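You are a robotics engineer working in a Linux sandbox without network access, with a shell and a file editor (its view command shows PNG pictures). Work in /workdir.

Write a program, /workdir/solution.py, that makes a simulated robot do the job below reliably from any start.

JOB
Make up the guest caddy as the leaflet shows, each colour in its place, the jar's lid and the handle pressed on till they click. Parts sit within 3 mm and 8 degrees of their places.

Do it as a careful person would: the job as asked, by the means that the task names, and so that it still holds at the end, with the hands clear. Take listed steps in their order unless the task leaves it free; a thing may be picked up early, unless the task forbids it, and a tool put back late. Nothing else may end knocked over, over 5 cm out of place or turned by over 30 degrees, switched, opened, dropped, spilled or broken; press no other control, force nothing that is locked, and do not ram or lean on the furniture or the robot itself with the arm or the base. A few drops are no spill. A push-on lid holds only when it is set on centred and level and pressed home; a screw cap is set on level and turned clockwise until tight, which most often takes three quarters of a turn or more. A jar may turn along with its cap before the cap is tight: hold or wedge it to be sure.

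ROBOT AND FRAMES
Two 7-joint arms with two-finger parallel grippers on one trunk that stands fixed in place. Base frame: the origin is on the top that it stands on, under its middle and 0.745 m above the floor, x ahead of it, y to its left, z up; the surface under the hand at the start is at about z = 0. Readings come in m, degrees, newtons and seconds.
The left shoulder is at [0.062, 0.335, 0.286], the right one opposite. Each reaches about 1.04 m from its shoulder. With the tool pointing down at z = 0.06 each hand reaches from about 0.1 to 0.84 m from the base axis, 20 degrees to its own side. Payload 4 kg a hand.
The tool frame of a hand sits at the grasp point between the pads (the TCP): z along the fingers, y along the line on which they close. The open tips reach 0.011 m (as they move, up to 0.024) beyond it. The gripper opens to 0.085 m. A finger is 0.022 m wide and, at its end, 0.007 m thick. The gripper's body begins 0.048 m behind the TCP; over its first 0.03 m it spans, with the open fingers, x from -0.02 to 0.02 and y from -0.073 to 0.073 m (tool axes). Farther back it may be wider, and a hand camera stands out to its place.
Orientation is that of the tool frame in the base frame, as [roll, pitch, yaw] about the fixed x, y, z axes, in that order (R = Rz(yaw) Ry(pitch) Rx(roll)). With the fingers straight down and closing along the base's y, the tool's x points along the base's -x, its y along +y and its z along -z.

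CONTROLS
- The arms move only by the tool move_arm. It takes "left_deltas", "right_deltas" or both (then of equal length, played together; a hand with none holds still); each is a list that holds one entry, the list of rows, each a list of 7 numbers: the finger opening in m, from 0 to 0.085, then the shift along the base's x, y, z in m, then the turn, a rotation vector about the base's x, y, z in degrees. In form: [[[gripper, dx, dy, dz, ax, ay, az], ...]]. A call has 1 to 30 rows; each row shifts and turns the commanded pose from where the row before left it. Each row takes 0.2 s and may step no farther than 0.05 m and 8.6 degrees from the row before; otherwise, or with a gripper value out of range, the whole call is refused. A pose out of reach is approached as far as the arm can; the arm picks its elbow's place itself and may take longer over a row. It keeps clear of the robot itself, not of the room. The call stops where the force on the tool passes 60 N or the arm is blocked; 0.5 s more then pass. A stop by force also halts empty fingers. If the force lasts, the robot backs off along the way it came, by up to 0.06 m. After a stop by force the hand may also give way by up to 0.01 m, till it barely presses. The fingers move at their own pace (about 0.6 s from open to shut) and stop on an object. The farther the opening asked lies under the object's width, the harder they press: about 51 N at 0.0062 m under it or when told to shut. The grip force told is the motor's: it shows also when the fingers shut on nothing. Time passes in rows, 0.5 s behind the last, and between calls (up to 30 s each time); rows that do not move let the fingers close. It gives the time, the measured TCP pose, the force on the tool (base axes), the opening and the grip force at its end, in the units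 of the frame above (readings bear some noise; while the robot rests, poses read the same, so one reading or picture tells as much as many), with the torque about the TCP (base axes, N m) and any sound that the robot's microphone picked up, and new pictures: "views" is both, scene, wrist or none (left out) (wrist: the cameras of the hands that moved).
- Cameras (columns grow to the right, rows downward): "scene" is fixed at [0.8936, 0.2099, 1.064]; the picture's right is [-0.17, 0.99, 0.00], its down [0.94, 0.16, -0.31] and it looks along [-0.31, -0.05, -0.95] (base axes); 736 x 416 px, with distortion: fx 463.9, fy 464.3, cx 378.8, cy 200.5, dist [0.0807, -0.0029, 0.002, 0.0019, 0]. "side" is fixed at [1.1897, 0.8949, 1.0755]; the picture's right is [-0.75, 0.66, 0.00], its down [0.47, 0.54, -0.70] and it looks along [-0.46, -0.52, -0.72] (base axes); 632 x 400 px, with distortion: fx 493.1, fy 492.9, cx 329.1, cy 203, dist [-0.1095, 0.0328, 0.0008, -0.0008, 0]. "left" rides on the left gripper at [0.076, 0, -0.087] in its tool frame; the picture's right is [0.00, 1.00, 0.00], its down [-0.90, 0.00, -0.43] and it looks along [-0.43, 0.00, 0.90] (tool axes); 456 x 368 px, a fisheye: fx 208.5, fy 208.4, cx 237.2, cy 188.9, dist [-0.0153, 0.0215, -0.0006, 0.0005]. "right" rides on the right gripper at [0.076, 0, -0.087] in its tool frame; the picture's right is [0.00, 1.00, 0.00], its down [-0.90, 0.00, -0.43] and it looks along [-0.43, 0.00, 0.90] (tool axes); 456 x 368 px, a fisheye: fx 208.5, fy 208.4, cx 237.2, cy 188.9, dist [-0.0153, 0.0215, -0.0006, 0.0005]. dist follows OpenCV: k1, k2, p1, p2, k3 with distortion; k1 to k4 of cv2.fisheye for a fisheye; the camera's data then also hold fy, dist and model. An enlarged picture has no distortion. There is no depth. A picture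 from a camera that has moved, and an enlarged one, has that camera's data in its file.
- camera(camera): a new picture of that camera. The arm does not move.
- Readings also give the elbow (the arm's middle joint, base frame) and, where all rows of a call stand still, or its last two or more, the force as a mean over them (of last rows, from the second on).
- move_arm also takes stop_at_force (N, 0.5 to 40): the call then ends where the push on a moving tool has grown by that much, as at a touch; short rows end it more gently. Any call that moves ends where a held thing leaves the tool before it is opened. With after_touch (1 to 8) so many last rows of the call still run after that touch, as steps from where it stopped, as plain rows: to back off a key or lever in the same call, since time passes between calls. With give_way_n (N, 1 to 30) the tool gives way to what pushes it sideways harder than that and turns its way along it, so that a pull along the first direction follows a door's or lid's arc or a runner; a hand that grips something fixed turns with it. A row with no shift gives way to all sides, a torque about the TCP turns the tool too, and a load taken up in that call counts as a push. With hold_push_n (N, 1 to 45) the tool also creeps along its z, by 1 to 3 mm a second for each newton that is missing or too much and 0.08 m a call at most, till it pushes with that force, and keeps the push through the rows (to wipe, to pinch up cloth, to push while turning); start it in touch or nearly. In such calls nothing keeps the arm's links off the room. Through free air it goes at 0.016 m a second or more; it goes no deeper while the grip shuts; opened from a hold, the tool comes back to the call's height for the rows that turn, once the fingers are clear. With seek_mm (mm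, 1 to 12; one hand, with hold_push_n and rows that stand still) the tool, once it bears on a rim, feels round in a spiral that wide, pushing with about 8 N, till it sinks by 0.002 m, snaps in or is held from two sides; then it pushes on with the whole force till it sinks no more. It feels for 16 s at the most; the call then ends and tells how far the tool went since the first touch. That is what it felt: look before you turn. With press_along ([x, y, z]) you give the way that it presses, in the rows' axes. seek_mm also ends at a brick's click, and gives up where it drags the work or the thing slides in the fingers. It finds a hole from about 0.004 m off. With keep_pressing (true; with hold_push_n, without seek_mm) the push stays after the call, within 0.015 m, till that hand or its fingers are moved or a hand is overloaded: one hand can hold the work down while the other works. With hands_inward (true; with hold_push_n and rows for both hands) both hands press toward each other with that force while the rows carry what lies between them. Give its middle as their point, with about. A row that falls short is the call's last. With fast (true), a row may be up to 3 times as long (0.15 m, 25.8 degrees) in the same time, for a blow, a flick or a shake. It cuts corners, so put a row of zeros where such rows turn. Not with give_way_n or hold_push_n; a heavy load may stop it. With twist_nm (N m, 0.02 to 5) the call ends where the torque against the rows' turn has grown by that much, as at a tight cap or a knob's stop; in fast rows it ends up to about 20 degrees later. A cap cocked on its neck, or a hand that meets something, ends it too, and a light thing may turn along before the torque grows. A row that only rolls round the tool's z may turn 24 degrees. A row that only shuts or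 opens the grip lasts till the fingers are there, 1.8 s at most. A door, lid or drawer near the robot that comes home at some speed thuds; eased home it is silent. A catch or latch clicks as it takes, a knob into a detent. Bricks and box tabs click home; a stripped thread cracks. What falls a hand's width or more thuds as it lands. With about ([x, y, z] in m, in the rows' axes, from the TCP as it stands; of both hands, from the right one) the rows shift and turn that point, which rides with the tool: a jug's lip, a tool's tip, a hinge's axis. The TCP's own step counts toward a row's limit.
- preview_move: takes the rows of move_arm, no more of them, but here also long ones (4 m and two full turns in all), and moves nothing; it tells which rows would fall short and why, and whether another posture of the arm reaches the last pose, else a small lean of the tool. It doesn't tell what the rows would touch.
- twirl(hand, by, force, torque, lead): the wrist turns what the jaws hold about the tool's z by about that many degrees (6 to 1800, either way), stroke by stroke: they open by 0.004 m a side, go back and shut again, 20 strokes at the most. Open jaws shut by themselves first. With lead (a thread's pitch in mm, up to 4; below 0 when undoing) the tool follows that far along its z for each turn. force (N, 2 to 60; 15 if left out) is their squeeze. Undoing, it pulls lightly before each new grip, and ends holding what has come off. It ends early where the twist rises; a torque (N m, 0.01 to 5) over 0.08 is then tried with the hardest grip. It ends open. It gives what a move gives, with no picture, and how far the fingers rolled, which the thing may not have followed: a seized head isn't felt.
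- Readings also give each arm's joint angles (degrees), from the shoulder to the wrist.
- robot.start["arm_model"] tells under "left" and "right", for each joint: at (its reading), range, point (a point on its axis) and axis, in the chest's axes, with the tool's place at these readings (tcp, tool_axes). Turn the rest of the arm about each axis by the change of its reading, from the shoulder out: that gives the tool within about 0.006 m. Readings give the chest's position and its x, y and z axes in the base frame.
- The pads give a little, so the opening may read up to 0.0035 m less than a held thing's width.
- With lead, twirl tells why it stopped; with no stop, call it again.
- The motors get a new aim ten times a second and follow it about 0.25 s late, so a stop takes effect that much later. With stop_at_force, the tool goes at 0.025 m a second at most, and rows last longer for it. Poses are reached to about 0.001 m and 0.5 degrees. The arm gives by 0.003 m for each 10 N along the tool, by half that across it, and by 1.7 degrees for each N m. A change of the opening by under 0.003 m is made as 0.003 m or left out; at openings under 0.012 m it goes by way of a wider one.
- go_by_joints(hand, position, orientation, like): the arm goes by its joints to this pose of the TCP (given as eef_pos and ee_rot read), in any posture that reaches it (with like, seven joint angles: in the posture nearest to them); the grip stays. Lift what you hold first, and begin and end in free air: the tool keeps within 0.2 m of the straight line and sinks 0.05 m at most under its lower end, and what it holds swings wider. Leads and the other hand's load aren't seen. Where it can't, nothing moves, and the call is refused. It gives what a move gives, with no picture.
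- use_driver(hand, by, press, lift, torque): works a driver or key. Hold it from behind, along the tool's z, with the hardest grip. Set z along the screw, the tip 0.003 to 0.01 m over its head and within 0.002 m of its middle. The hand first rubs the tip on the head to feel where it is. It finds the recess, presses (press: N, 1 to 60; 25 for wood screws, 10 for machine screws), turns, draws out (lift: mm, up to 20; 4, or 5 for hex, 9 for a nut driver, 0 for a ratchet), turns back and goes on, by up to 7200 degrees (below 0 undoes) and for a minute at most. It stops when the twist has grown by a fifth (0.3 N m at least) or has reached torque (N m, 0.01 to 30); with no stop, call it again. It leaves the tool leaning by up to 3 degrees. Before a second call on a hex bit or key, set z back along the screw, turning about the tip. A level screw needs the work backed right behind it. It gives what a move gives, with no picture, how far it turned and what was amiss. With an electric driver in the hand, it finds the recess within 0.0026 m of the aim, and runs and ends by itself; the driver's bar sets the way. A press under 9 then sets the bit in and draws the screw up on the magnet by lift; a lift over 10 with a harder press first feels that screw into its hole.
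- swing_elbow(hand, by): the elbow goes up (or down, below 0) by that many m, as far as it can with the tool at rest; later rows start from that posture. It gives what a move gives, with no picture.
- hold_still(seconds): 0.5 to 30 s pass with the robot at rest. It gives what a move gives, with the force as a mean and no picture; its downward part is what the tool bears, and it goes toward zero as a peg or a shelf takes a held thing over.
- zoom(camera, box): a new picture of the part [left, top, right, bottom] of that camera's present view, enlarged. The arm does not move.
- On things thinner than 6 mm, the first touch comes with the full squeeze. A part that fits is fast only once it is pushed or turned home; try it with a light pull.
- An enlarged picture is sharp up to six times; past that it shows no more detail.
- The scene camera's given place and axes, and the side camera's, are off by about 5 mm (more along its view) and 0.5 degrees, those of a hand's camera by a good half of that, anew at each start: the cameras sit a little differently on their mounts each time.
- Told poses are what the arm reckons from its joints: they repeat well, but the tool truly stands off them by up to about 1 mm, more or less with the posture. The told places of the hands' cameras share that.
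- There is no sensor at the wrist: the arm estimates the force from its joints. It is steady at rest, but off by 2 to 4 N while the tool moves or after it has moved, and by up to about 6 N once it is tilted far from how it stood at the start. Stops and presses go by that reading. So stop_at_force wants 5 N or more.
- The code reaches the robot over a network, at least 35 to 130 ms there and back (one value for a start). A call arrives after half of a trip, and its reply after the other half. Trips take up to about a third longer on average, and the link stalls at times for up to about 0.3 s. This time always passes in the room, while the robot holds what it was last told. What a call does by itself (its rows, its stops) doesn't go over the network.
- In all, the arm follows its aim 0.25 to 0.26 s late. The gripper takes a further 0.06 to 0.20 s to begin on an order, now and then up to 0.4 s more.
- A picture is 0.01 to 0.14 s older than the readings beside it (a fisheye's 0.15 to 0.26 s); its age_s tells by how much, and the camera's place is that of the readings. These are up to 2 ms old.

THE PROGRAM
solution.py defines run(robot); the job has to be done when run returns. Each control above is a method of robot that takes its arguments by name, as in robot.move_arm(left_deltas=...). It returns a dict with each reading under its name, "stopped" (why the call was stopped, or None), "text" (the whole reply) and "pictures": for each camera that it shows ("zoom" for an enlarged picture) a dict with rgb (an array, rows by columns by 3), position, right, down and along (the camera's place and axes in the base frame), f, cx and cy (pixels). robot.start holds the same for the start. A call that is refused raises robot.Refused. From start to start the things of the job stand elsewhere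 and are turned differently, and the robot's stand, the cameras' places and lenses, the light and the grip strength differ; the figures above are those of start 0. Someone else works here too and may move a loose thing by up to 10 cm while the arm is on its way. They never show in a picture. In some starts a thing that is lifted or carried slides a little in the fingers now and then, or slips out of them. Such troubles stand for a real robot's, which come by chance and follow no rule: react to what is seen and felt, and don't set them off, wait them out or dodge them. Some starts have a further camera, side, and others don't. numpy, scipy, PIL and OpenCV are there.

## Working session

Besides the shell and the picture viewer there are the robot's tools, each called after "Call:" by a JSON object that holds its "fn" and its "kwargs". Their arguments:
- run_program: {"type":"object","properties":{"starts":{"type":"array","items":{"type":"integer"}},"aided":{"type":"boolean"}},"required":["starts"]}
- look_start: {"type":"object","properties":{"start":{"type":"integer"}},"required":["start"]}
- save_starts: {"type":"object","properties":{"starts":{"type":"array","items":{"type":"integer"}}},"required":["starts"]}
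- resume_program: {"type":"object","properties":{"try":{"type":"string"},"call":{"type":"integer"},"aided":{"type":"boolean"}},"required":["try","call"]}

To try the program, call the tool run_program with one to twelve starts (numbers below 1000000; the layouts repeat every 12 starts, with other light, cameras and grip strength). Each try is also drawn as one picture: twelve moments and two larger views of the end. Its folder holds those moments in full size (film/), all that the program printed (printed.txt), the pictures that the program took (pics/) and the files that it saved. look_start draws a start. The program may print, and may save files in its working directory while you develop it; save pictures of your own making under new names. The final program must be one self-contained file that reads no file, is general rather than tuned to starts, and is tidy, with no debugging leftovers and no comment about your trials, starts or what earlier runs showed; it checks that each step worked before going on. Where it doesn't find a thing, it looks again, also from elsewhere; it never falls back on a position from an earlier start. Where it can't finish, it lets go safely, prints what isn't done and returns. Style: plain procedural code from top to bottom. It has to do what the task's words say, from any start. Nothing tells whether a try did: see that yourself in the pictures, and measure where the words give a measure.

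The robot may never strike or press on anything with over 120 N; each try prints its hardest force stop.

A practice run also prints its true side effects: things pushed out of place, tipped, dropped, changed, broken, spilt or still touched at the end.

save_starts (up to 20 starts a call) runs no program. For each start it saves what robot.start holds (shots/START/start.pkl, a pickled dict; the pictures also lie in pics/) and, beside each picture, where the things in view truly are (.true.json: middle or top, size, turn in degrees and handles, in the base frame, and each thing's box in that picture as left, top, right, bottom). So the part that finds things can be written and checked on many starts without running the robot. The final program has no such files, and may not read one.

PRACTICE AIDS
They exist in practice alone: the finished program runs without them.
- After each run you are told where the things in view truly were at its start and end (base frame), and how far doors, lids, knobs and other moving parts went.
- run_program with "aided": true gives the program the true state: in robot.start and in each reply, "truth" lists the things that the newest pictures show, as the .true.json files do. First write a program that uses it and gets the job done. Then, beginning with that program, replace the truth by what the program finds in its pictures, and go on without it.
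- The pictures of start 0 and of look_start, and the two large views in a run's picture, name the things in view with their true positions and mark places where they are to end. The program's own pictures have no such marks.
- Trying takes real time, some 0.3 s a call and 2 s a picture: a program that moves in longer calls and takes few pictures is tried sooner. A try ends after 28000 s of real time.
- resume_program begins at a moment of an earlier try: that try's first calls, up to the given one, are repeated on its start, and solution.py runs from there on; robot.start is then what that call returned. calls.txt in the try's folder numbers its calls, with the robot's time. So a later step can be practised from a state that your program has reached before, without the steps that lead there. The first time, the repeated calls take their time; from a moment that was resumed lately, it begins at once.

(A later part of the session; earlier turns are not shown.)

Call:
{"fn": "run_program", "kwargs": {"starts": [49,50,51,52,53,54,55,56,57,58,59,60]}}

```text
start 49: the program ran to its end; ended at 1270 s after 819 calls; force stops 0; side effects: none; picture: runs/038_start49/film.png
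truly, at the start (base frame, m): long divider middle [0.668, 0.21, 0.029], turned 90.0 degrees; short divider middle [0.605, -0.045, 0.029], turned 90.0 degrees; short divider middle [0.605, 0.465, 0.029], turned 90.0 degrees; bottle block middle [0.528, 0.003, 0.034], turned 28.0 degrees; bottle block middle [0.437, 0.415, 0.034], turned 90.0 degrees; toothbrush block middle [0.521, -0.177, 0.034], turned 138.0 degrees; soap dish middle [0.625, -0.183, 0.034], turned -145.0 degrees; lavender soap middle [0.668, -0.016, 0.023], turned 37.0 degrees; travel shampoo bottle middle [0.652, -0.09, 0.054], turned 173.0 degrees; travel conditioner bottle middle [0.438, 0.595, 0.054], turned 166.0 degrees; travel body wash bottle middle [0.45, -0.119, 0.054], turned 58.0 degrees; travel lotion bottle middle [0.567, -0.076, 0.054], turned -40.0 degrees; travel toothbrush middle [0.428, 0.554, 0.076], turned 90.0 degrees; travel toothbrush middle [0.478, 0.602, 0.076], turned 90.0 degrees; bath cap carton middle [0.437, 0.502, 0.047], turned 90.0 degrees; nail kit carton middle [0.522, 0.406, 0.047], turned 90.0 degrees
truly, at the end (base frame, m): long divider middle [0.546, 0.21, 0.035], turned 90.0 degrees; short divider middle [0.545, 0.177, 0.035], turned 180.0 degrees; short divider middle [0.546, 0.242, 0.035], turned -180.0 degrees; bottle block middle [0.512, 0.132, 0.04], turned 90.0 degrees; bottle block middle [0.513, 0.289, 0.04], turned 91.0 degrees; toothbrush block middle [0.511, 0.209, 0.04], turned 90.0 degrees; soap dish middle [0.58, 0.131, 0.04], turned -90.0 degrees; lavender soap middle [0.579, 0.131, 0.067], turned -90.0 degrees; travel shampoo bottle middle [0.513, 0.112, 0.06], turned 177.0 degrees; travel conditioner bottle middle [0.512, 0.152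, 0.06], turned -178.0 degrees; travel body wash bottle middle [0.513, 0.268, 0.06], turned 57.0 degrees; travel lotion bottle middle [0.512, 0.309, 0.06], turned -40.0 degrees; travel toothbrush middle [0.514, 0.194, 0.082], turned 91.0 degrees; travel toothbrush middle [0.514, 0.223, 0.082], turned 89.0 degrees; bath cap carton middle [0.58, 0.268, 0.053], turned 90.0 degrees; nail kit carton middle [0.579, 0.309, 0.053], turned 90.0 degrees

start 50: the program ran to its end; ended at 1291 s after 852 calls; force stops 0; side effects: none; picture: runs/038_start50/film.png
truly, at the start (base frame, m): long divider middle [0.55, -0.041, 0.029], turned 45.0 degrees; short divider middle [0.325, -0.177, 0.029], turned 45.0 degrees; short divider middle [0.686, 0.184, 0.029], turned 45.0 degrees; bottle block middle [0.242, -0.023, 0.034], turned 45.0 degrees; bottle block middle [0.572, 0.325, 0.034], turned 59.0 degrees; toothbrush block middle [0.171, -0.093, 0.034], turned 45.0 degrees; soap dish middle [0.295, -0.09, 0.034], turned 45.0 degrees; lavender soap middle [0.356, -0.235, 0.023], turned 93.0 degrees; travel shampoo bottle middle [0.316, -0.298, 0.054], turned 28.0 degrees; travel conditioner bottle middle [0.771, 0.259, 0.054], turned -121.0 degrees; travel body wash bottle middle [0.188, -0.163, 0.054], turned 76.0 degrees; travel lotion bottle middle [0.267, -0.177, 0.054], turned -179.0 degrees; travel toothbrush middle [0.624, 0.372, 0.076], turned 45.0 degrees; travel toothbrush middle [0.693, 0.371, 0.076], turned 45.0 degrees; bath cap carton middle [0.784, 0.175, 0.047], turned -132.0 degrees; nail kit carton middle [0.585, 0.201, 0.047], turned 45.0 degrees
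truly, at the end (base frame, m): long divider middle [0.464, 0.046, 0.035], turned 45.0 degrees; short divider middle [0.44, 0.022, 0.035], turned 135.0 degrees; short divider middle [0.487, 0.07, 0.035], turned 135.0 degrees; bottle block middle [0.385, 0.013, 0.04], turned 45.0 degrees; bottle block middle [0.495, 0.124, 0.04], turned 45.0 degrees; toothbrush block middle [0.439, 0.07, 0.04], turned 45.0 degrees; soap dish middle [0.431, -0.033, 0.04], turned 45.0 degrees; lavender soap middle [0.432, -0.034, 0.067], turned 45.0 degrees; travel shampoo bottle middle [0.371, -0.002, 0.06], turned 27.0 degrees; travel conditioner bottle middle [0.398, 0.028, 0.06], turned -122.0 degrees; travel body wash bottle middle [0.481, 0.11, 0.06], turned 77.0 degrees; travel lotion bottle middle [0.51, 0.139, 0.06], turned -176.0 degrees; travel toothbrush middle [0.432, 0.057, 0.082], turned 45.0 degrees; travel toothbrush middle [0.452, 0.079, 0.082], turned 45.0 degrees; bath cap carton middle [0.528, 0.063, 0.053], turned -135.0 degrees; nail kit carton middle [0.557, 0.093, 0.053], turned 45.0 degrees

start 51: the program ran to its end; ended at 1299 s after 822 calls; force stops 0; side effects: none; picture: runs/038_start51/film.png
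truly, at the start (base frame, m): long divider middle [0.668, 0.21, 0.029], turned 90.0 degrees; short divider middle [0.605, -0.045, 0.029], turned 90.0 degrees; short divider middle [0.605, 0.465, 0.029], turned 90.0 degrees; bottle block middle [0.437, 0.005, 0.034], turned 90.0 degrees; bottle block middle [0.437, 0.415, 0.034], turned 90.0 degrees; toothbrush block middle [0.437, -0.095, 0.034], turned 90.0 degrees; soap dish middle [0.539, -0.016, 0.034], turned 1.0 degrees; lavender soap middle [0.667, -0.11, 0.023], turned 110.0 degrees; travel shampoo bottle middle [0.547, -0.142, 0.054], turned -136.0 degrees; travel conditioner bottle middle [0.595, 0.607, 0.054], turned -160.0 degrees; travel body wash bottle middle [0.461, -0.181, 0.054], turned 178.0 degrees; travel lotion bottle middle [0.617, -0.183, 0.054], turned 138.0 degrees; travel toothbrush middle [0.428, 0.554, 0.076], turned 90.0 degrees; travel toothbrush middle [0.478, 0.602, 0.076], turned 90.0 degrees; bath cap carton middle [0.437, 0.502, 0.047], turned 90.0 degrees; nail kit carton middle [0.658, 0.401, 0.047], turned -69.0 degrees
truly, at the end (base frame, m): long divider middle [0.546, 0.21, 0.035], turned 90.0 degrees; short divider middle [0.546, 0.177, 0.035], turned -180.0 degrees; short divider middle [0.546, 0.243, 0.035], turned -180.0 degrees; bottle block middle [0.512, 0.131, 0.04], turned 89.0 degrees; bottle block middle [0.512, 0.288, 0.04], turned 90.0 degrees; toothbrush block middle [0.511, 0.209, 0.04], turned 89.0 degrees; soap dish middle [0.58, 0.131, 0.04], turned 90.0 degrees; lavender soap middle [0.58, 0.131, 0.067], turned 90.0 degrees; travel shampoo bottle middle [0.512, 0.111, 0.06], turned -136.0 degrees; travel conditioner bottle middle [0.512, 0.152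, 0.06], turned -162.0 degrees; travel body wash bottle middle [0.512, 0.267, 0.06], turned 176.0 degrees; travel lotion bottle middle [0.512, 0.308, 0.06], turned 136.0 degrees; travel toothbrush middle [0.513, 0.195, 0.082], turned 88.0 degrees; travel toothbrush middle [0.514, 0.224, 0.082], turned 88.0 degrees; bath cap carton middle [0.579, 0.268, 0.053], turned 90.0 degrees; nail kit carton middle [0.579, 0.31, 0.053], turned -90.0 degrees

start 52: the program ran to its end; ended at 1348 s after 849 calls; force stops 0; side effects: none; picture: runs/038_start52/film.png
truly, at the start (base frame, m): long divider middle [0.668, 0.21, 0.029], turned 90.0 degrees; short divider middle [0.605, -0.045, 0.029], turned 90.0 degrees; short divider middle [0.605, 0.465, 0.029], turned 90.0 degrees; bottle block middle [0.437, 0.005, 0.034], turned 90.0 degrees; bottle block middle [0.437, 0.415, 0.034], turned 90.0 degrees; toothbrush block middle [0.537, -0.102, 0.034], turned -94.0 degrees; soap dish middle [0.522, -0.005, 0.034], turned 90.0 degrees; lavender soap middle [0.676, -0.089, 0.023], turned -129.0 degrees; travel shampoo bottle middle [0.673, -0.013, 0.054], turned 43.0 degrees; travel conditioner bottle middle [0.548, 0.567, 0.054], turned -172.0 degrees; travel body wash bottle middle [0.595, -0.17, 0.054], turned 135.0 degrees; travel lotion bottle middle [0.472, -0.165, 0.054], turned 118.0 degrees; travel toothbrush middle [0.428, 0.554, 0.076], turned 90.0 degrees; travel toothbrush middle [0.478, 0.602, 0.076], turned 90.0 degrees; bath cap carton middle [0.437, 0.502, 0.047], turned 90.0 degrees; nail kit carton middle [0.65, 0.439, 0.047], turned 6.0 degrees
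truly, at the end (base frame, m): long divider middle [0.546, 0.21, 0.035], turned 90.0 degrees; short divider middle [0.546, 0.177, 0.035], turned 180.0 degrees; short divider middle [0.546, 0.243, 0.035], turned -180.0 degrees; bottle block middle [0.512, 0.13, 0.04], turned 90.0 degrees; bottle block middle [0.513, 0.288, 0.04], turned 90.0 degrees; toothbrush block middle [0.512, 0.21, 0.04], turned -90.0 degrees; soap dish middle [0.58, 0.131, 0.04], turned 90.0 degrees; lavender soap middle [0.579, 0.13, 0.067], turned 90.0 degrees; travel shampoo bottle middle [0.512, 0.109, 0.06], turned 48.0 degrees; travel conditioner bottle middle [0.512, 0.151, 0.06], turned -171.0 degrees; travel body wash bottle middle [0.512, 0.267, 0.06], turned 139.0 degrees; travel lotion bottle middle [0.512, 0.308, 0.06], turned 117.0 degrees; travel toothbrush middle [0.515, 0.194, 0.082], turned 90.0 degrees; travel toothbrush middle [0.514, 0.225, 0.082], turned 90.0 degrees; bath cap carton middle [0.58, 0.268, 0.053], turned 90.0 degrees; nail kit carton middle [0.58, 0.309, 0.053], turned 90.0 degrees

start 53: the program ran to its end; ended at 1266 s after 808 calls; force stops 0; side effects: none; picture: runs/038_start53/film.png
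truly, at the start (base frame, m): long divider middle [0.585, -0.076, 0.029], turned 45.0 degrees; short divider middle [0.361, -0.212, 0.029], turned 45.0 degrees; short divider middle [0.721, 0.148, 0.029], turned 45.0 degrees; bottle block middle [0.277, -0.058, 0.034], turned 45.0 degrees; bottle block middle [0.567, 0.232, 0.034], turned 45.0 degrees; toothbrush block middle [0.206, -0.129, 0.034], turned 45.0 degrees; soap dish middle [0.33, -0.125, 0.034], turned 45.0 degrees; lavender soap middle [0.4, -0.29, 0.023], turned -113.0 degrees; travel shampoo bottle middle [0.272, -0.254, 0.054], turned -49.0 degrees; travel conditioner bottle middle [0.702, 0.289, 0.054], turned 145.0 degrees; travel body wash bottle middle [0.195, -0.201, 0.054], turned -110.0 degrees; travel lotion bottle middle [0.329, -0.322, 0.054], turned 169.0 degrees; travel toothbrush middle [0.659, 0.337, 0.076], turned 45.0 degrees; travel toothbrush middle [0.728, 0.335, 0.076], turned 45.0 degrees; bath cap carton middle [0.629, 0.293, 0.047], turned 45.0 degrees; nail kit carton middle [0.621, 0.165, 0.047], turned 45.0 degrees
truly, at the end (base frame, m): long divider middle [0.499, 0.011, 0.035], turned 45.0 degrees; short divider middle [0.476, -0.012, 0.035], turned -45.0 degrees; short divider middle [0.522, 0.034, 0.035], turned -45.0 degrees; bottle block middle [0.42, -0.021, 0.04], turned 46.0 degrees; bottle block middle [0.531, 0.089, 0.04], turned 46.0 degrees; toothbrush block middle [0.475, 0.034, 0.04], turned 46.0 degrees; soap dish middle [0.467, -0.07, 0.04], turned 45.0 degrees; lavender soap middle [0.467, -0.069, 0.067], turned -135.0 degrees; travel shampoo bottle middle [0.405, -0.036, 0.06], turned -49.0 degrees; travel conditioner bottle middle [0.435,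 -0.006, 0.06], turned 146.0 degrees; travel body wash bottle middle [0.517, 0.074, 0.06], turned -111.0 degrees; travel lotion bottle middle [0.546, 0.104, 0.06], turned 171.0 degrees; travel toothbrush middle [0.467, 0.021, 0.082], turned 45.0 degrees; travel toothbrush middle [0.487, 0.042, 0.082], turned 43.0 degrees; bath cap carton middle [0.564, 0.028, 0.053], turned 45.0 degrees; nail kit carton middle [0.593, 0.057, 0.053], turned 45.0 degrees

start 54: the program ran to its end; ended at 1487 s after 953 calls; force stops 0; side effects: none; picture: runs/038_start54/film.png
truly, at the start (base frame, m): long divider middle [0.55, -0.041, 0.029], turned 45.0 degrees; short divider middle [0.325, -0.177, 0.029], turned 45.0 degrees; short divider middle [0.686, 0.184, 0.029], turned 45.0 degrees; bottle block middle [0.242, -0.023, 0.034], turned 45.0 degrees; bottle block middle [0.532, 0.267, 0.034], turned 45.0 degrees; toothbrush block middle [0.171, -0.093, 0.034], turned 45.0 degrees; soap dish middle [0.295, -0.09, 0.034], turned 45.0 degrees; lavender soap middle [0.378, -0.209, 0.023], turned 45.0 degrees; travel shampoo bottle middle [0.161, -0.168, 0.054], turned 1.0 degrees; travel conditioner bottle middle [0.73, 0.327, 0.054], turned -147.0 degrees; travel body wash bottle middle [0.318, -0.236, 0.054], turned 119.0 degrees; travel lotion bottle middle [0.231, -0.127, 0.054], turned 11.0 degrees; travel toothbrush middle [0.624, 0.372, 0.076], turned 45.0 degrees; travel toothbrush middle [0.693, 0.371, 0.076], turned 45.0 degrees; bath cap carton middle [0.593, 0.329, 0.047], turned 45.0 degrees; nail kit carton middle [0.694, 0.12, 0.047], turned -46.0 degrees
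truly, at the end (base frame, m): long divider middle [0.463, 0.046, 0.035], turned 45.0 degrees; short divider middle [0.44, 0.023, 0.035], turned 135.0 degrees; short divider middle [0.487, 0.069, 0.035], turned -45.0 degrees; bottle block middle [0.384, 0.013, 0.04], turned 46.0 degrees; bottle block middle [0.495, 0.125, 0.04], turned 46.0 degrees; toothbrush block middle [0.44, 0.071, 0.04], turned 46.0 degrees; soap dish middle [0.431, -0.034, 0.04], turned -134.0 degrees; lavender soap middle [0.431, -0.033, 0.067], turned 45.0 degrees; travel shampoo bottle middle [0.371, -0.001, 0.06], turned -4.0 degrees; travel conditioner bottle middle [0.398, 0.028, 0.06], turned 170.0 degrees; travel body wash bottle middle [0.481, 0.11, 0.06], turned 119.0 degrees; travel lotion bottle middle [0.509, 0.139, 0.06], turned 14.0 degrees; travel toothbrush middle [0.432, 0.058, 0.082], turned 47.0 degrees; travel toothbrush middle [0.452, 0.079, 0.082], turned 45.0 degrees; bath cap carton middle [0.528, 0.064, 0.053], turned 45.0 degrees; nail kit carton middle [0.557, 0.093, 0.053], turned 45.0 degrees

start 55: the program ran to its end; ended at 1431 s after 893 calls; force stops 0; side effects: none; picture: runs/038_start55/film.png
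truly, at the start (base frame, m): long divider middle [0.668, 0.21, 0.029], turned 90.0 degrees; short divider middle [0.605, -0.045, 0.029], turned 90.0 degrees; short divider middle [0.605, 0.465, 0.029], turned 90.0 degrees; bottle block middle [0.437, 0.005, 0.034], turned 90.0 degrees; bottle block middle [0.437, 0.415, 0.034], turned 90.0 degrees; toothbrush block middle [0.602, -0.171, 0.034], turned -110.0 degrees; soap dish middle [0.522, -0.005, 0.034], turned 90.0 degrees; lavender soap middle [0.66, -0.083, 0.023], turned 73.0 degrees; travel shampoo bottle middle [0.52, -0.185, 0.054], turned 163.0 degrees; travel conditioner bottle middle [0.555, 0.579, 0.054], turned 122.0 degrees; travel body wash bottle middle [0.479, -0.119, 0.054], turned 125.0 degrees; travel lotion bottle middle [0.525, -0.095, 0.054], turned 90.0 degrees; travel toothbrush middle [0.428, 0.554, 0.076], turned 90.0 degrees; travel toothbrush middle [0.478, 0.602, 0.076], turned 90.0 degrees; bath cap carton middle [0.516, 0.402, 0.047], turned 130.0 degrees; nail kit carton middle [0.671, 0.527, 0.047], turned -114.0 degrees
truly, at the end (base frame, m): long divider middle [0.545, 0.209, 0.035], turned 90.0 degrees; short divider middle [0.545, 0.177, 0.035], turned 180.0 degrees; short divider middle [0.545, 0.242, 0.035], turned 0.0 degrees; bottle block middle [0.512, 0.132, 0.04], turned 90.0 degrees; bottle block middle [0.512, 0.288, 0.04], turned -90.0 degrees; toothbrush block middle [0.511, 0.21, 0.04], turned 89.0 degrees; soap dish middle [0.579, 0.131, 0.04], turned 90.0 degrees; lavender soap middle [0.579, 0.131, 0.067], turned -90.0 degrees; travel shampoo bottle middle [0.512, 0.112, 0.06], turned 167.0 degrees; travel conditioner bottle middle [0.512, 0.153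, 0.06], turned 122.0 degrees; travel body wash bottle middle [0.512, 0.267, 0.06], turned 128.0 degrees; travel lotion bottle middle [0.512, 0.307, 0.06], turned 87.0 degrees; travel toothbrush middle [0.514, 0.195, 0.082], turned 90.0 degrees; travel toothbrush middle [0.513, 0.225, 0.082], turned 89.0 degrees; bath cap carton middle [0.579, 0.267, 0.053], turned 90.0 degrees; nail kit carton middle [0.579, 0.308, 0.053], turned -90.0 degrees

start 56: the program ran to its end; ended at 1217 s after 776 calls; force stops 0; side effects: none; picture: runs/038_start56/film.png
truly, at the start (base frame, m): long divider middle [0.668, 0.21, 0.029], turned 90.0 degrees; short divider middle [0.605, -0.045, 0.029], turned 90.0 degrees; short divider middle [0.605, 0.465, 0.029], turned 90.0 degrees; bottle block middle [0.437, 0.005, 0.034], turned 90.0 degrees; bottle block middle [0.437, 0.415, 0.034], turned 90.0 degrees; toothbrush block middle [0.457, -0.091, 0.034], turned -88.0 degrees; soap dish middle [0.522, -0.005, 0.034], turned 90.0 degrees; lavender soap middle [0.528, -0.18, 0.023], turned 149.0 degrees; travel shampoo bottle middle [0.687, -0.146, 0.054], turned -48.0 degrees; travel conditioner bottle middle [0.566, 0.595, 0.054], turned -85.0 degrees; travel body wash bottle middle [0.408, -0.153, 0.054], turned 125.0 degrees; travel lotion bottle middle [0.652, -0.095, 0.054], turned 178.0 degrees; travel toothbrush middle [0.428, 0.554, 0.076], turned 90.0 degrees; travel toothbrush middle [0.478, 0.602, 0.076], turned 90.0 degrees; bath cap carton middle [0.437, 0.502, 0.047], turned 90.0 degrees; nail kit carton middle [0.56, 0.429, 0.047], turned -179.0 degrees
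truly, at the end (base frame, m): long divider middle [0.546, 0.209, 0.035], turned 90.0 degrees; short divider middle [0.546, 0.176, 0.035], turned 180.0 degrees; short divider middle [0.546, 0.242, 0.035], turned 0.0 degrees; bottle block middle [0.513, 0.13, 0.04], turned 90.0 degrees; bottle block middle [0.512, 0.287, 0.04], turned 91.0 degrees; toothbrush block middle [0.51, 0.209, 0.04], turned -90.0 degrees; soap dish middle [0.579, 0.13, 0.04], turned 90.0 degrees; lavender soap middle [0.579, 0.131, 0.067], turned 90.0 degrees; travel shampoo bottle middle [0.513, 0.11, 0.06], turned -49.0 degrees; travel conditioner bottle middle [0.512, 0.15, 0.06], turned -86.0 degrees; travel body wash bottle middle [0.512, 0.266, 0.06], turned 128.0 degrees; travel lotion bottle middle [0.512, 0.307, 0.06], turned 177.0 degrees; travel toothbrush middle [0.513, 0.193, 0.082], turned 89.0 degrees; travel toothbrush middle [0.513, 0.224, 0.082], turned 89.0 degrees; bath cap carton middle [0.579, 0.267, 0.053], turned 90.0 degrees; nail kit carton middle [0.579, 0.308, 0.053], turned -90.0 degrees

start 57: the program ran to its end; ended at 1376 s after 854 calls; force stops 0; side effects: none; picture: runs/038_start57/film.png
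truly, at the start (base frame, m): long divider middle [0.668, 0.21, 0.029], turned 90.0 degrees; short divider middle [0.605, -0.045, 0.029], turned 90.0 degrees; short divider middle [0.605, 0.465, 0.029], turned 90.0 degrees; bottle block middle [0.437, 0.005, 0.034], turned 90.0 degrees; bottle block middle [0.437, 0.415, 0.034], turned 90.0 degrees; toothbrush block middle [0.46, -0.09, 0.034], turned -1.0 degrees; soap dish middle [0.522, -0.005, 0.034], turned 90.0 degrees; lavender soap middle [0.67, -0.085, 0.023], turned -88.0 degrees; travel shampoo bottle middle [0.513, -0.171, 0.054], turned 9.0 degrees; travel conditioner bottle middle [0.619, 0.601, 0.054], turned -84.0 degrees; travel body wash bottle middle [0.362, -0.166, 0.014], turned -88.0 degrees; travel lotion bottle middle [0.613, -0.147, 0.054], turned -30.0 degrees; travel toothbrush middle [0.428, 0.554, 0.076], turned 90.0 degrees; travel toothbrush middle [0.478, 0.602, 0.076], turned 90.0 degrees; bath cap carton middle [0.65, 0.538, 0.047], turned 171.0 degrees; nail kit carton middle [0.665, 0.388, 0.047], turned 92.0 degrees
truly, at the end (base frame, m): long divider middle [0.545, 0.21, 0.035], turned 90.0 degrees; short divider middle [0.545, 0.177, 0.035], turned -180.0 degrees; short divider middle [0.545, 0.243, 0.035], turned 0.0 degrees; bottle block middle [0.512, 0.132, 0.04], turned 90.0 degrees; bottle block middle [0.511, 0.289, 0.04], turned 90.0 degrees; toothbrush block middle [0.51, 0.211, 0.04], turned -90.0 degrees; soap dish middle [0.579, 0.131, 0.04], turned 90.0 degrees; lavender soap middle [0.579, 0.132, 0.067], turned 89.0 degrees; travel shampoo bottle middle [0.512, 0.112, 0.06], turned 11.0 degrees; travel conditioner bottle middle [0.512, 0.153, 0.06],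 turned -84.0 degrees; travel body wash bottle middle [0.512, 0.268, 0.06], turned 88.0 degrees; travel lotion bottle middle [0.511, 0.308, 0.06], turned -27.0 degrees; travel toothbrush middle [0.514, 0.196, 0.082], turned 89.0 degrees; travel toothbrush middle [0.513, 0.226, 0.082], turned 90.0 degrees; bath cap carton middle [0.579, 0.268, 0.053], turned 90.0 degrees; nail kit carton middle [0.578, 0.309, 0.053], turned 89.0 degrees

start 58: the program ran to its end; ended at 1199 s after 777 calls; force stops 0; side effects: none; picture: runs/038_start58/film.png
truly, at the start (base frame, m): long divider middle [0.668, 0.21, 0.029], turned 90.0 degrees; short divider middle [0.605, -0.045, 0.029], turned 90.0 degrees; short divider middle [0.605, 0.465, 0.029], turned 90.0 degrees; bottle block middle [0.437, 0.005, 0.034], turned 90.0 degrees; bottle block middle [0.437, 0.415, 0.034], turned 90.0 degrees; toothbrush block middle [0.437, -0.095, 0.034], turned 90.0 degrees; soap dish middle [0.522, -0.005, 0.034], turned 90.0 degrees; lavender soap middle [0.687, -0.092, 0.023], turned 106.0 degrees; travel shampoo bottle middle [0.553, -0.162, 0.054], turned -78.0 degrees; travel conditioner bottle middle [0.681, 0.546, 0.054], turned -112.0 degrees; travel body wash bottle middle [0.437, -0.172, 0.054], turned 90.0 degrees; travel lotion bottle middle [0.525, -0.095, 0.054], turned 90.0 degrees; travel toothbrush middle [0.428, 0.554, 0.076], turned 90.0 degrees; travel toothbrush middle [0.478, 0.602, 0.076], turned 90.0 degrees; bath cap carton middle [0.437, 0.502, 0.047], turned 90.0 degrees; nail kit carton middle [0.522, 0.406, 0.047], turned 90.0 degrees
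truly, at the end (base frame, m): long divider middle [0.546, 0.21, 0.035], turned 90.0 degrees; short divider middle [0.546, 0.176, 0.035], turned -180.0 degrees; short divider middle [0.546, 0.243, 0.035], turned 0.0 degrees; bottle block middle [0.512, 0.131, 0.04], turned 90.0 degrees; bottle block middle [0.512, 0.288, 0.04], turned 91.0 degrees; toothbrush block middle [0.511, 0.21, 0.04], turned 90.0 degrees; soap dish middle [0.58, 0.131, 0.04], turned 90.0 degrees; lavender soap middle [0.58, 0.131, 0.067], turned 89.0 degrees; travel shampoo bottle middle [0.513, 0.111, 0.06], turned -79.0 degrees; travel conditioner bottle middle [0.513, 0.151, 0.06], turned -117.0 degrees; travel body wash bottle middle [0.513, 0.267, 0.06], turned 90.0 degrees; travel lotion bottle middle [0.511, 0.308, 0.06], turned 86.0 degrees; travel toothbrush middle [0.515, 0.195, 0.082], turned 91.0 degrees; travel toothbrush middle [0.514, 0.224, 0.082], turned 90.0 degrees; bath cap carton middle [0.579, 0.268, 0.053], turned 90.0 degrees; nail kit carton middle [0.579, 0.309, 0.053], turned 90.0 degrees

start 59: the program ran to its end; ended at 1269 s after 813 calls; force stops 0; side effects: none; picture: runs/038_start59/film.png
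truly, at the start (base frame, m): long divider middle [0.668, 0.21, 0.029], turned 90.0 degrees; short divider middle [0.605, -0.045, 0.029], turned 90.0 degrees; short divider middle [0.605, 0.465, 0.029], turned 90.0 degrees; bottle block middle [0.437, 0.005, 0.034], turned 90.0 degrees; bottle block middle [0.437, 0.415, 0.034], turned 90.0 degrees; toothbrush block middle [0.468, -0.095, 0.034], turned -133.0 degrees; soap dish middle [0.545, -0.011, 0.034], turned -4.0 degrees; lavender soap middle [0.657, -0.084, 0.023], turned 140.0 degrees; travel shampoo bottle middle [0.604, -0.174, 0.054], turned -52.0 degrees; travel conditioner bottle middle [0.557, 0.554, 0.054], turned -123.0 degrees; travel body wash bottle middle [0.416, -0.168, 0.054], turned 64.0 degrees; travel lotion bottle middle [0.511, -0.177, 0.054], turned -43.0 degrees; travel toothbrush middle [0.428, 0.554, 0.076], turned 90.0 degrees; travel toothbrush middle [0.478, 0.602, 0.076], turned 90.0 degrees; bath cap carton middle [0.437, 0.502, 0.047], turned 90.0 degrees; nail kit carton middle [0.522, 0.406, 0.047], turned 90.0 degrees
truly, at the end (base frame, m): long divider middle [0.546, 0.21, 0.035], turned 90.0 degrees; short divider middle [0.545, 0.177, 0.035], turned 180.0 degrees; short divider middle [0.546, 0.243, 0.035], turned 180.0 degrees; bottle block middle [0.512, 0.132, 0.04], turned 91.0 degrees; bottle block middle [0.512, 0.287, 0.04], turned 90.0 degrees; toothbrush block middle [0.511, 0.21, 0.04], turned -90.0 degrees; soap dish middle [0.58, 0.131, 0.04], turned 90.0 degrees; lavender soap middle [0.58, 0.131, 0.067], turned 90.0 degrees; travel shampoo bottle middle [0.513, 0.112, 0.06], turned -56.0 degrees; travel conditioner bottle middle [0.512, 0.153,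 0.06], turned -116.0 degrees; travel body wash bottle middle [0.512, 0.266, 0.06], turned 64.0 degrees; travel lotion bottle middle [0.513, 0.308, 0.06], turned -49.0 degrees; travel toothbrush middle [0.514, 0.195, 0.082], turned 89.0 degrees; travel toothbrush middle [0.514, 0.225, 0.082], turned 88.0 degrees; bath cap carton middle [0.579, 0.268, 0.053], turned 90.0 degrees; nail kit carton middle [0.579, 0.309, 0.053], turned 90.0 degrees

start 60: the program ran to its end; ended at 1340 s after 846 calls; force stops 0; side effects: guest orange carton broken; picture: runs/038_start60/film.png
truly, at the start (base frame, m): long divider middle [0.668, 0.21, 0.029], turned 90.0 degrees; short divider middle [0.605, -0.045, 0.029], turned 90.0 degrees; short divider middle [0.605, 0.465, 0.029], turned 90.0 degrees; bottle block middle [0.437, 0.005, 0.034], turned 90.0 degrees; bottle block middle [0.437, 0.415, 0.034], turned 90.0 degrees; toothbrush block middle [0.437, -0.095, 0.034], turned 90.0 degrees; soap dish middle [0.667, -0.11, 0.034], turned 174.0 degrees; lavender soap middle [0.665, -0.03, 0.023], turned 90.0 degrees; travel shampoo bottle middle [0.562, -0.194, 0.054], turned 146.0 degrees; travel conditioner bottle middle [0.688, 0.553, 0.054], turned 137.0 degrees; travel body wash bottle middle [0.644, -0.179, 0.054], turned -74.0 degrees; travel lotion bottle middle [0.492, -0.188, 0.054], turned -65.0 degrees; travel toothbrush middle [0.428, 0.554, 0.076], turned 90.0 degrees; travel toothbrush middle [0.478, 0.602, 0.076], turned 90.0 degrees; bath cap carton middle [0.437, 0.502, 0.047], turned 90.0 degrees; nail kit carton middle [0.522, 0.406, 0.047], turned 90.0 degrees
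truly, at the end (base frame, m): long divider middle [0.545, 0.21, 0.035], turned 90.0 degrees; short divider middle [0.545, 0.177, 0.035], turned -180.0 degrees; short divider middle [0.545, 0.243, 0.035], turned -180.0 degrees; bottle block middle [0.512, 0.132, 0.04], turned 90.0 degrees; bottle block middle [0.512, 0.289, 0.04], turned 90.0 degrees; toothbrush block middle [0.51, 0.209, 0.04], turned 89.0 degrees; soap dish middle [0.579, 0.132, 0.04], turned -90.0 degrees; lavender soap middle [0.58, 0.131, 0.067], turned -90.0 degrees; travel shampoo bottle middle [0.512, 0.112, 0.06], turned 146.0 degrees; travel conditioner bottle middle [0.512, 0.153, 0.06], turned 139.0 degrees; travel body wash bottle middle [0.512, 0.268, 0.06], turned -73.0 degrees; travel lotion bottle middle [0.511, 0.309, 0.06], turned -67.0 degrees; travel toothbrush middle [0.514, 0.194, 0.082], turned 91.0 degrees; travel toothbrush middle [0.513, 0.224, 0.082], turned 89.0 degrees; bath cap carton middle [0.579, 0.268, 0.053], turned 90.0 degrees; nail kit carton middle [0.579, 0.309, 0.053], turned 90.0 degrees
```

```bash
cd /workdir; sed -n '/STEP orange/,/STEP white/p' runs/038_start60/log.txt | cut -c1-260
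```

```text
[735] STEP orange carton t 1186.5 real 2427
[735] plan orange carton place left 0.055 0.068 15.7175
[736]    at left 0.2458 [-3.8, 28.0, 29.8, 108.1, -18.6, 48.7, -46.8]
[742]    fit 128 grip carton 1.0 [-0.37 -0.16  0.45 -0.19  0.03  0.25]
[750]   ! move_arm ['heard: crack', 'stopped in row 2 (left hand): the held thing left the tool']
[750] grip 54.8 0.0
[752] grip 52.8 0.1
[754] grip 52.8 0.0
[756] grip 52.1 0.0
[758] grip 52.1 0.1
[760] grip 51.2 1.5
[762]    at left 0.8856 [22.9, 36.8, 27.8, 82.0, -18.0, 66.0, -82.2]
[763] LOST orange carton [32.95 58.01 97.21 -0.25  0.17 -0.14]
[764]   ! move_arm ['heard: thud']
[764]    at left 0.6732 [28.1, 35.4, 28.3, 78.2, -16.7, 70.2, -88.5]
[767]    fit 129 look_round carton 0.98 [ 0.08 -1.94  0.38 -2.21  0.13 -0.02]
[767] find_again orange carton 0.9755 [33.58 55.86  6.38 -2.21  0.13 -0.02]
[767] PLACE orange carton True [ 0.08 -1.94  0.38] in tray [33.58 55.86  6.38]
[767] STEP white carton t 1227.5 real 2498
```

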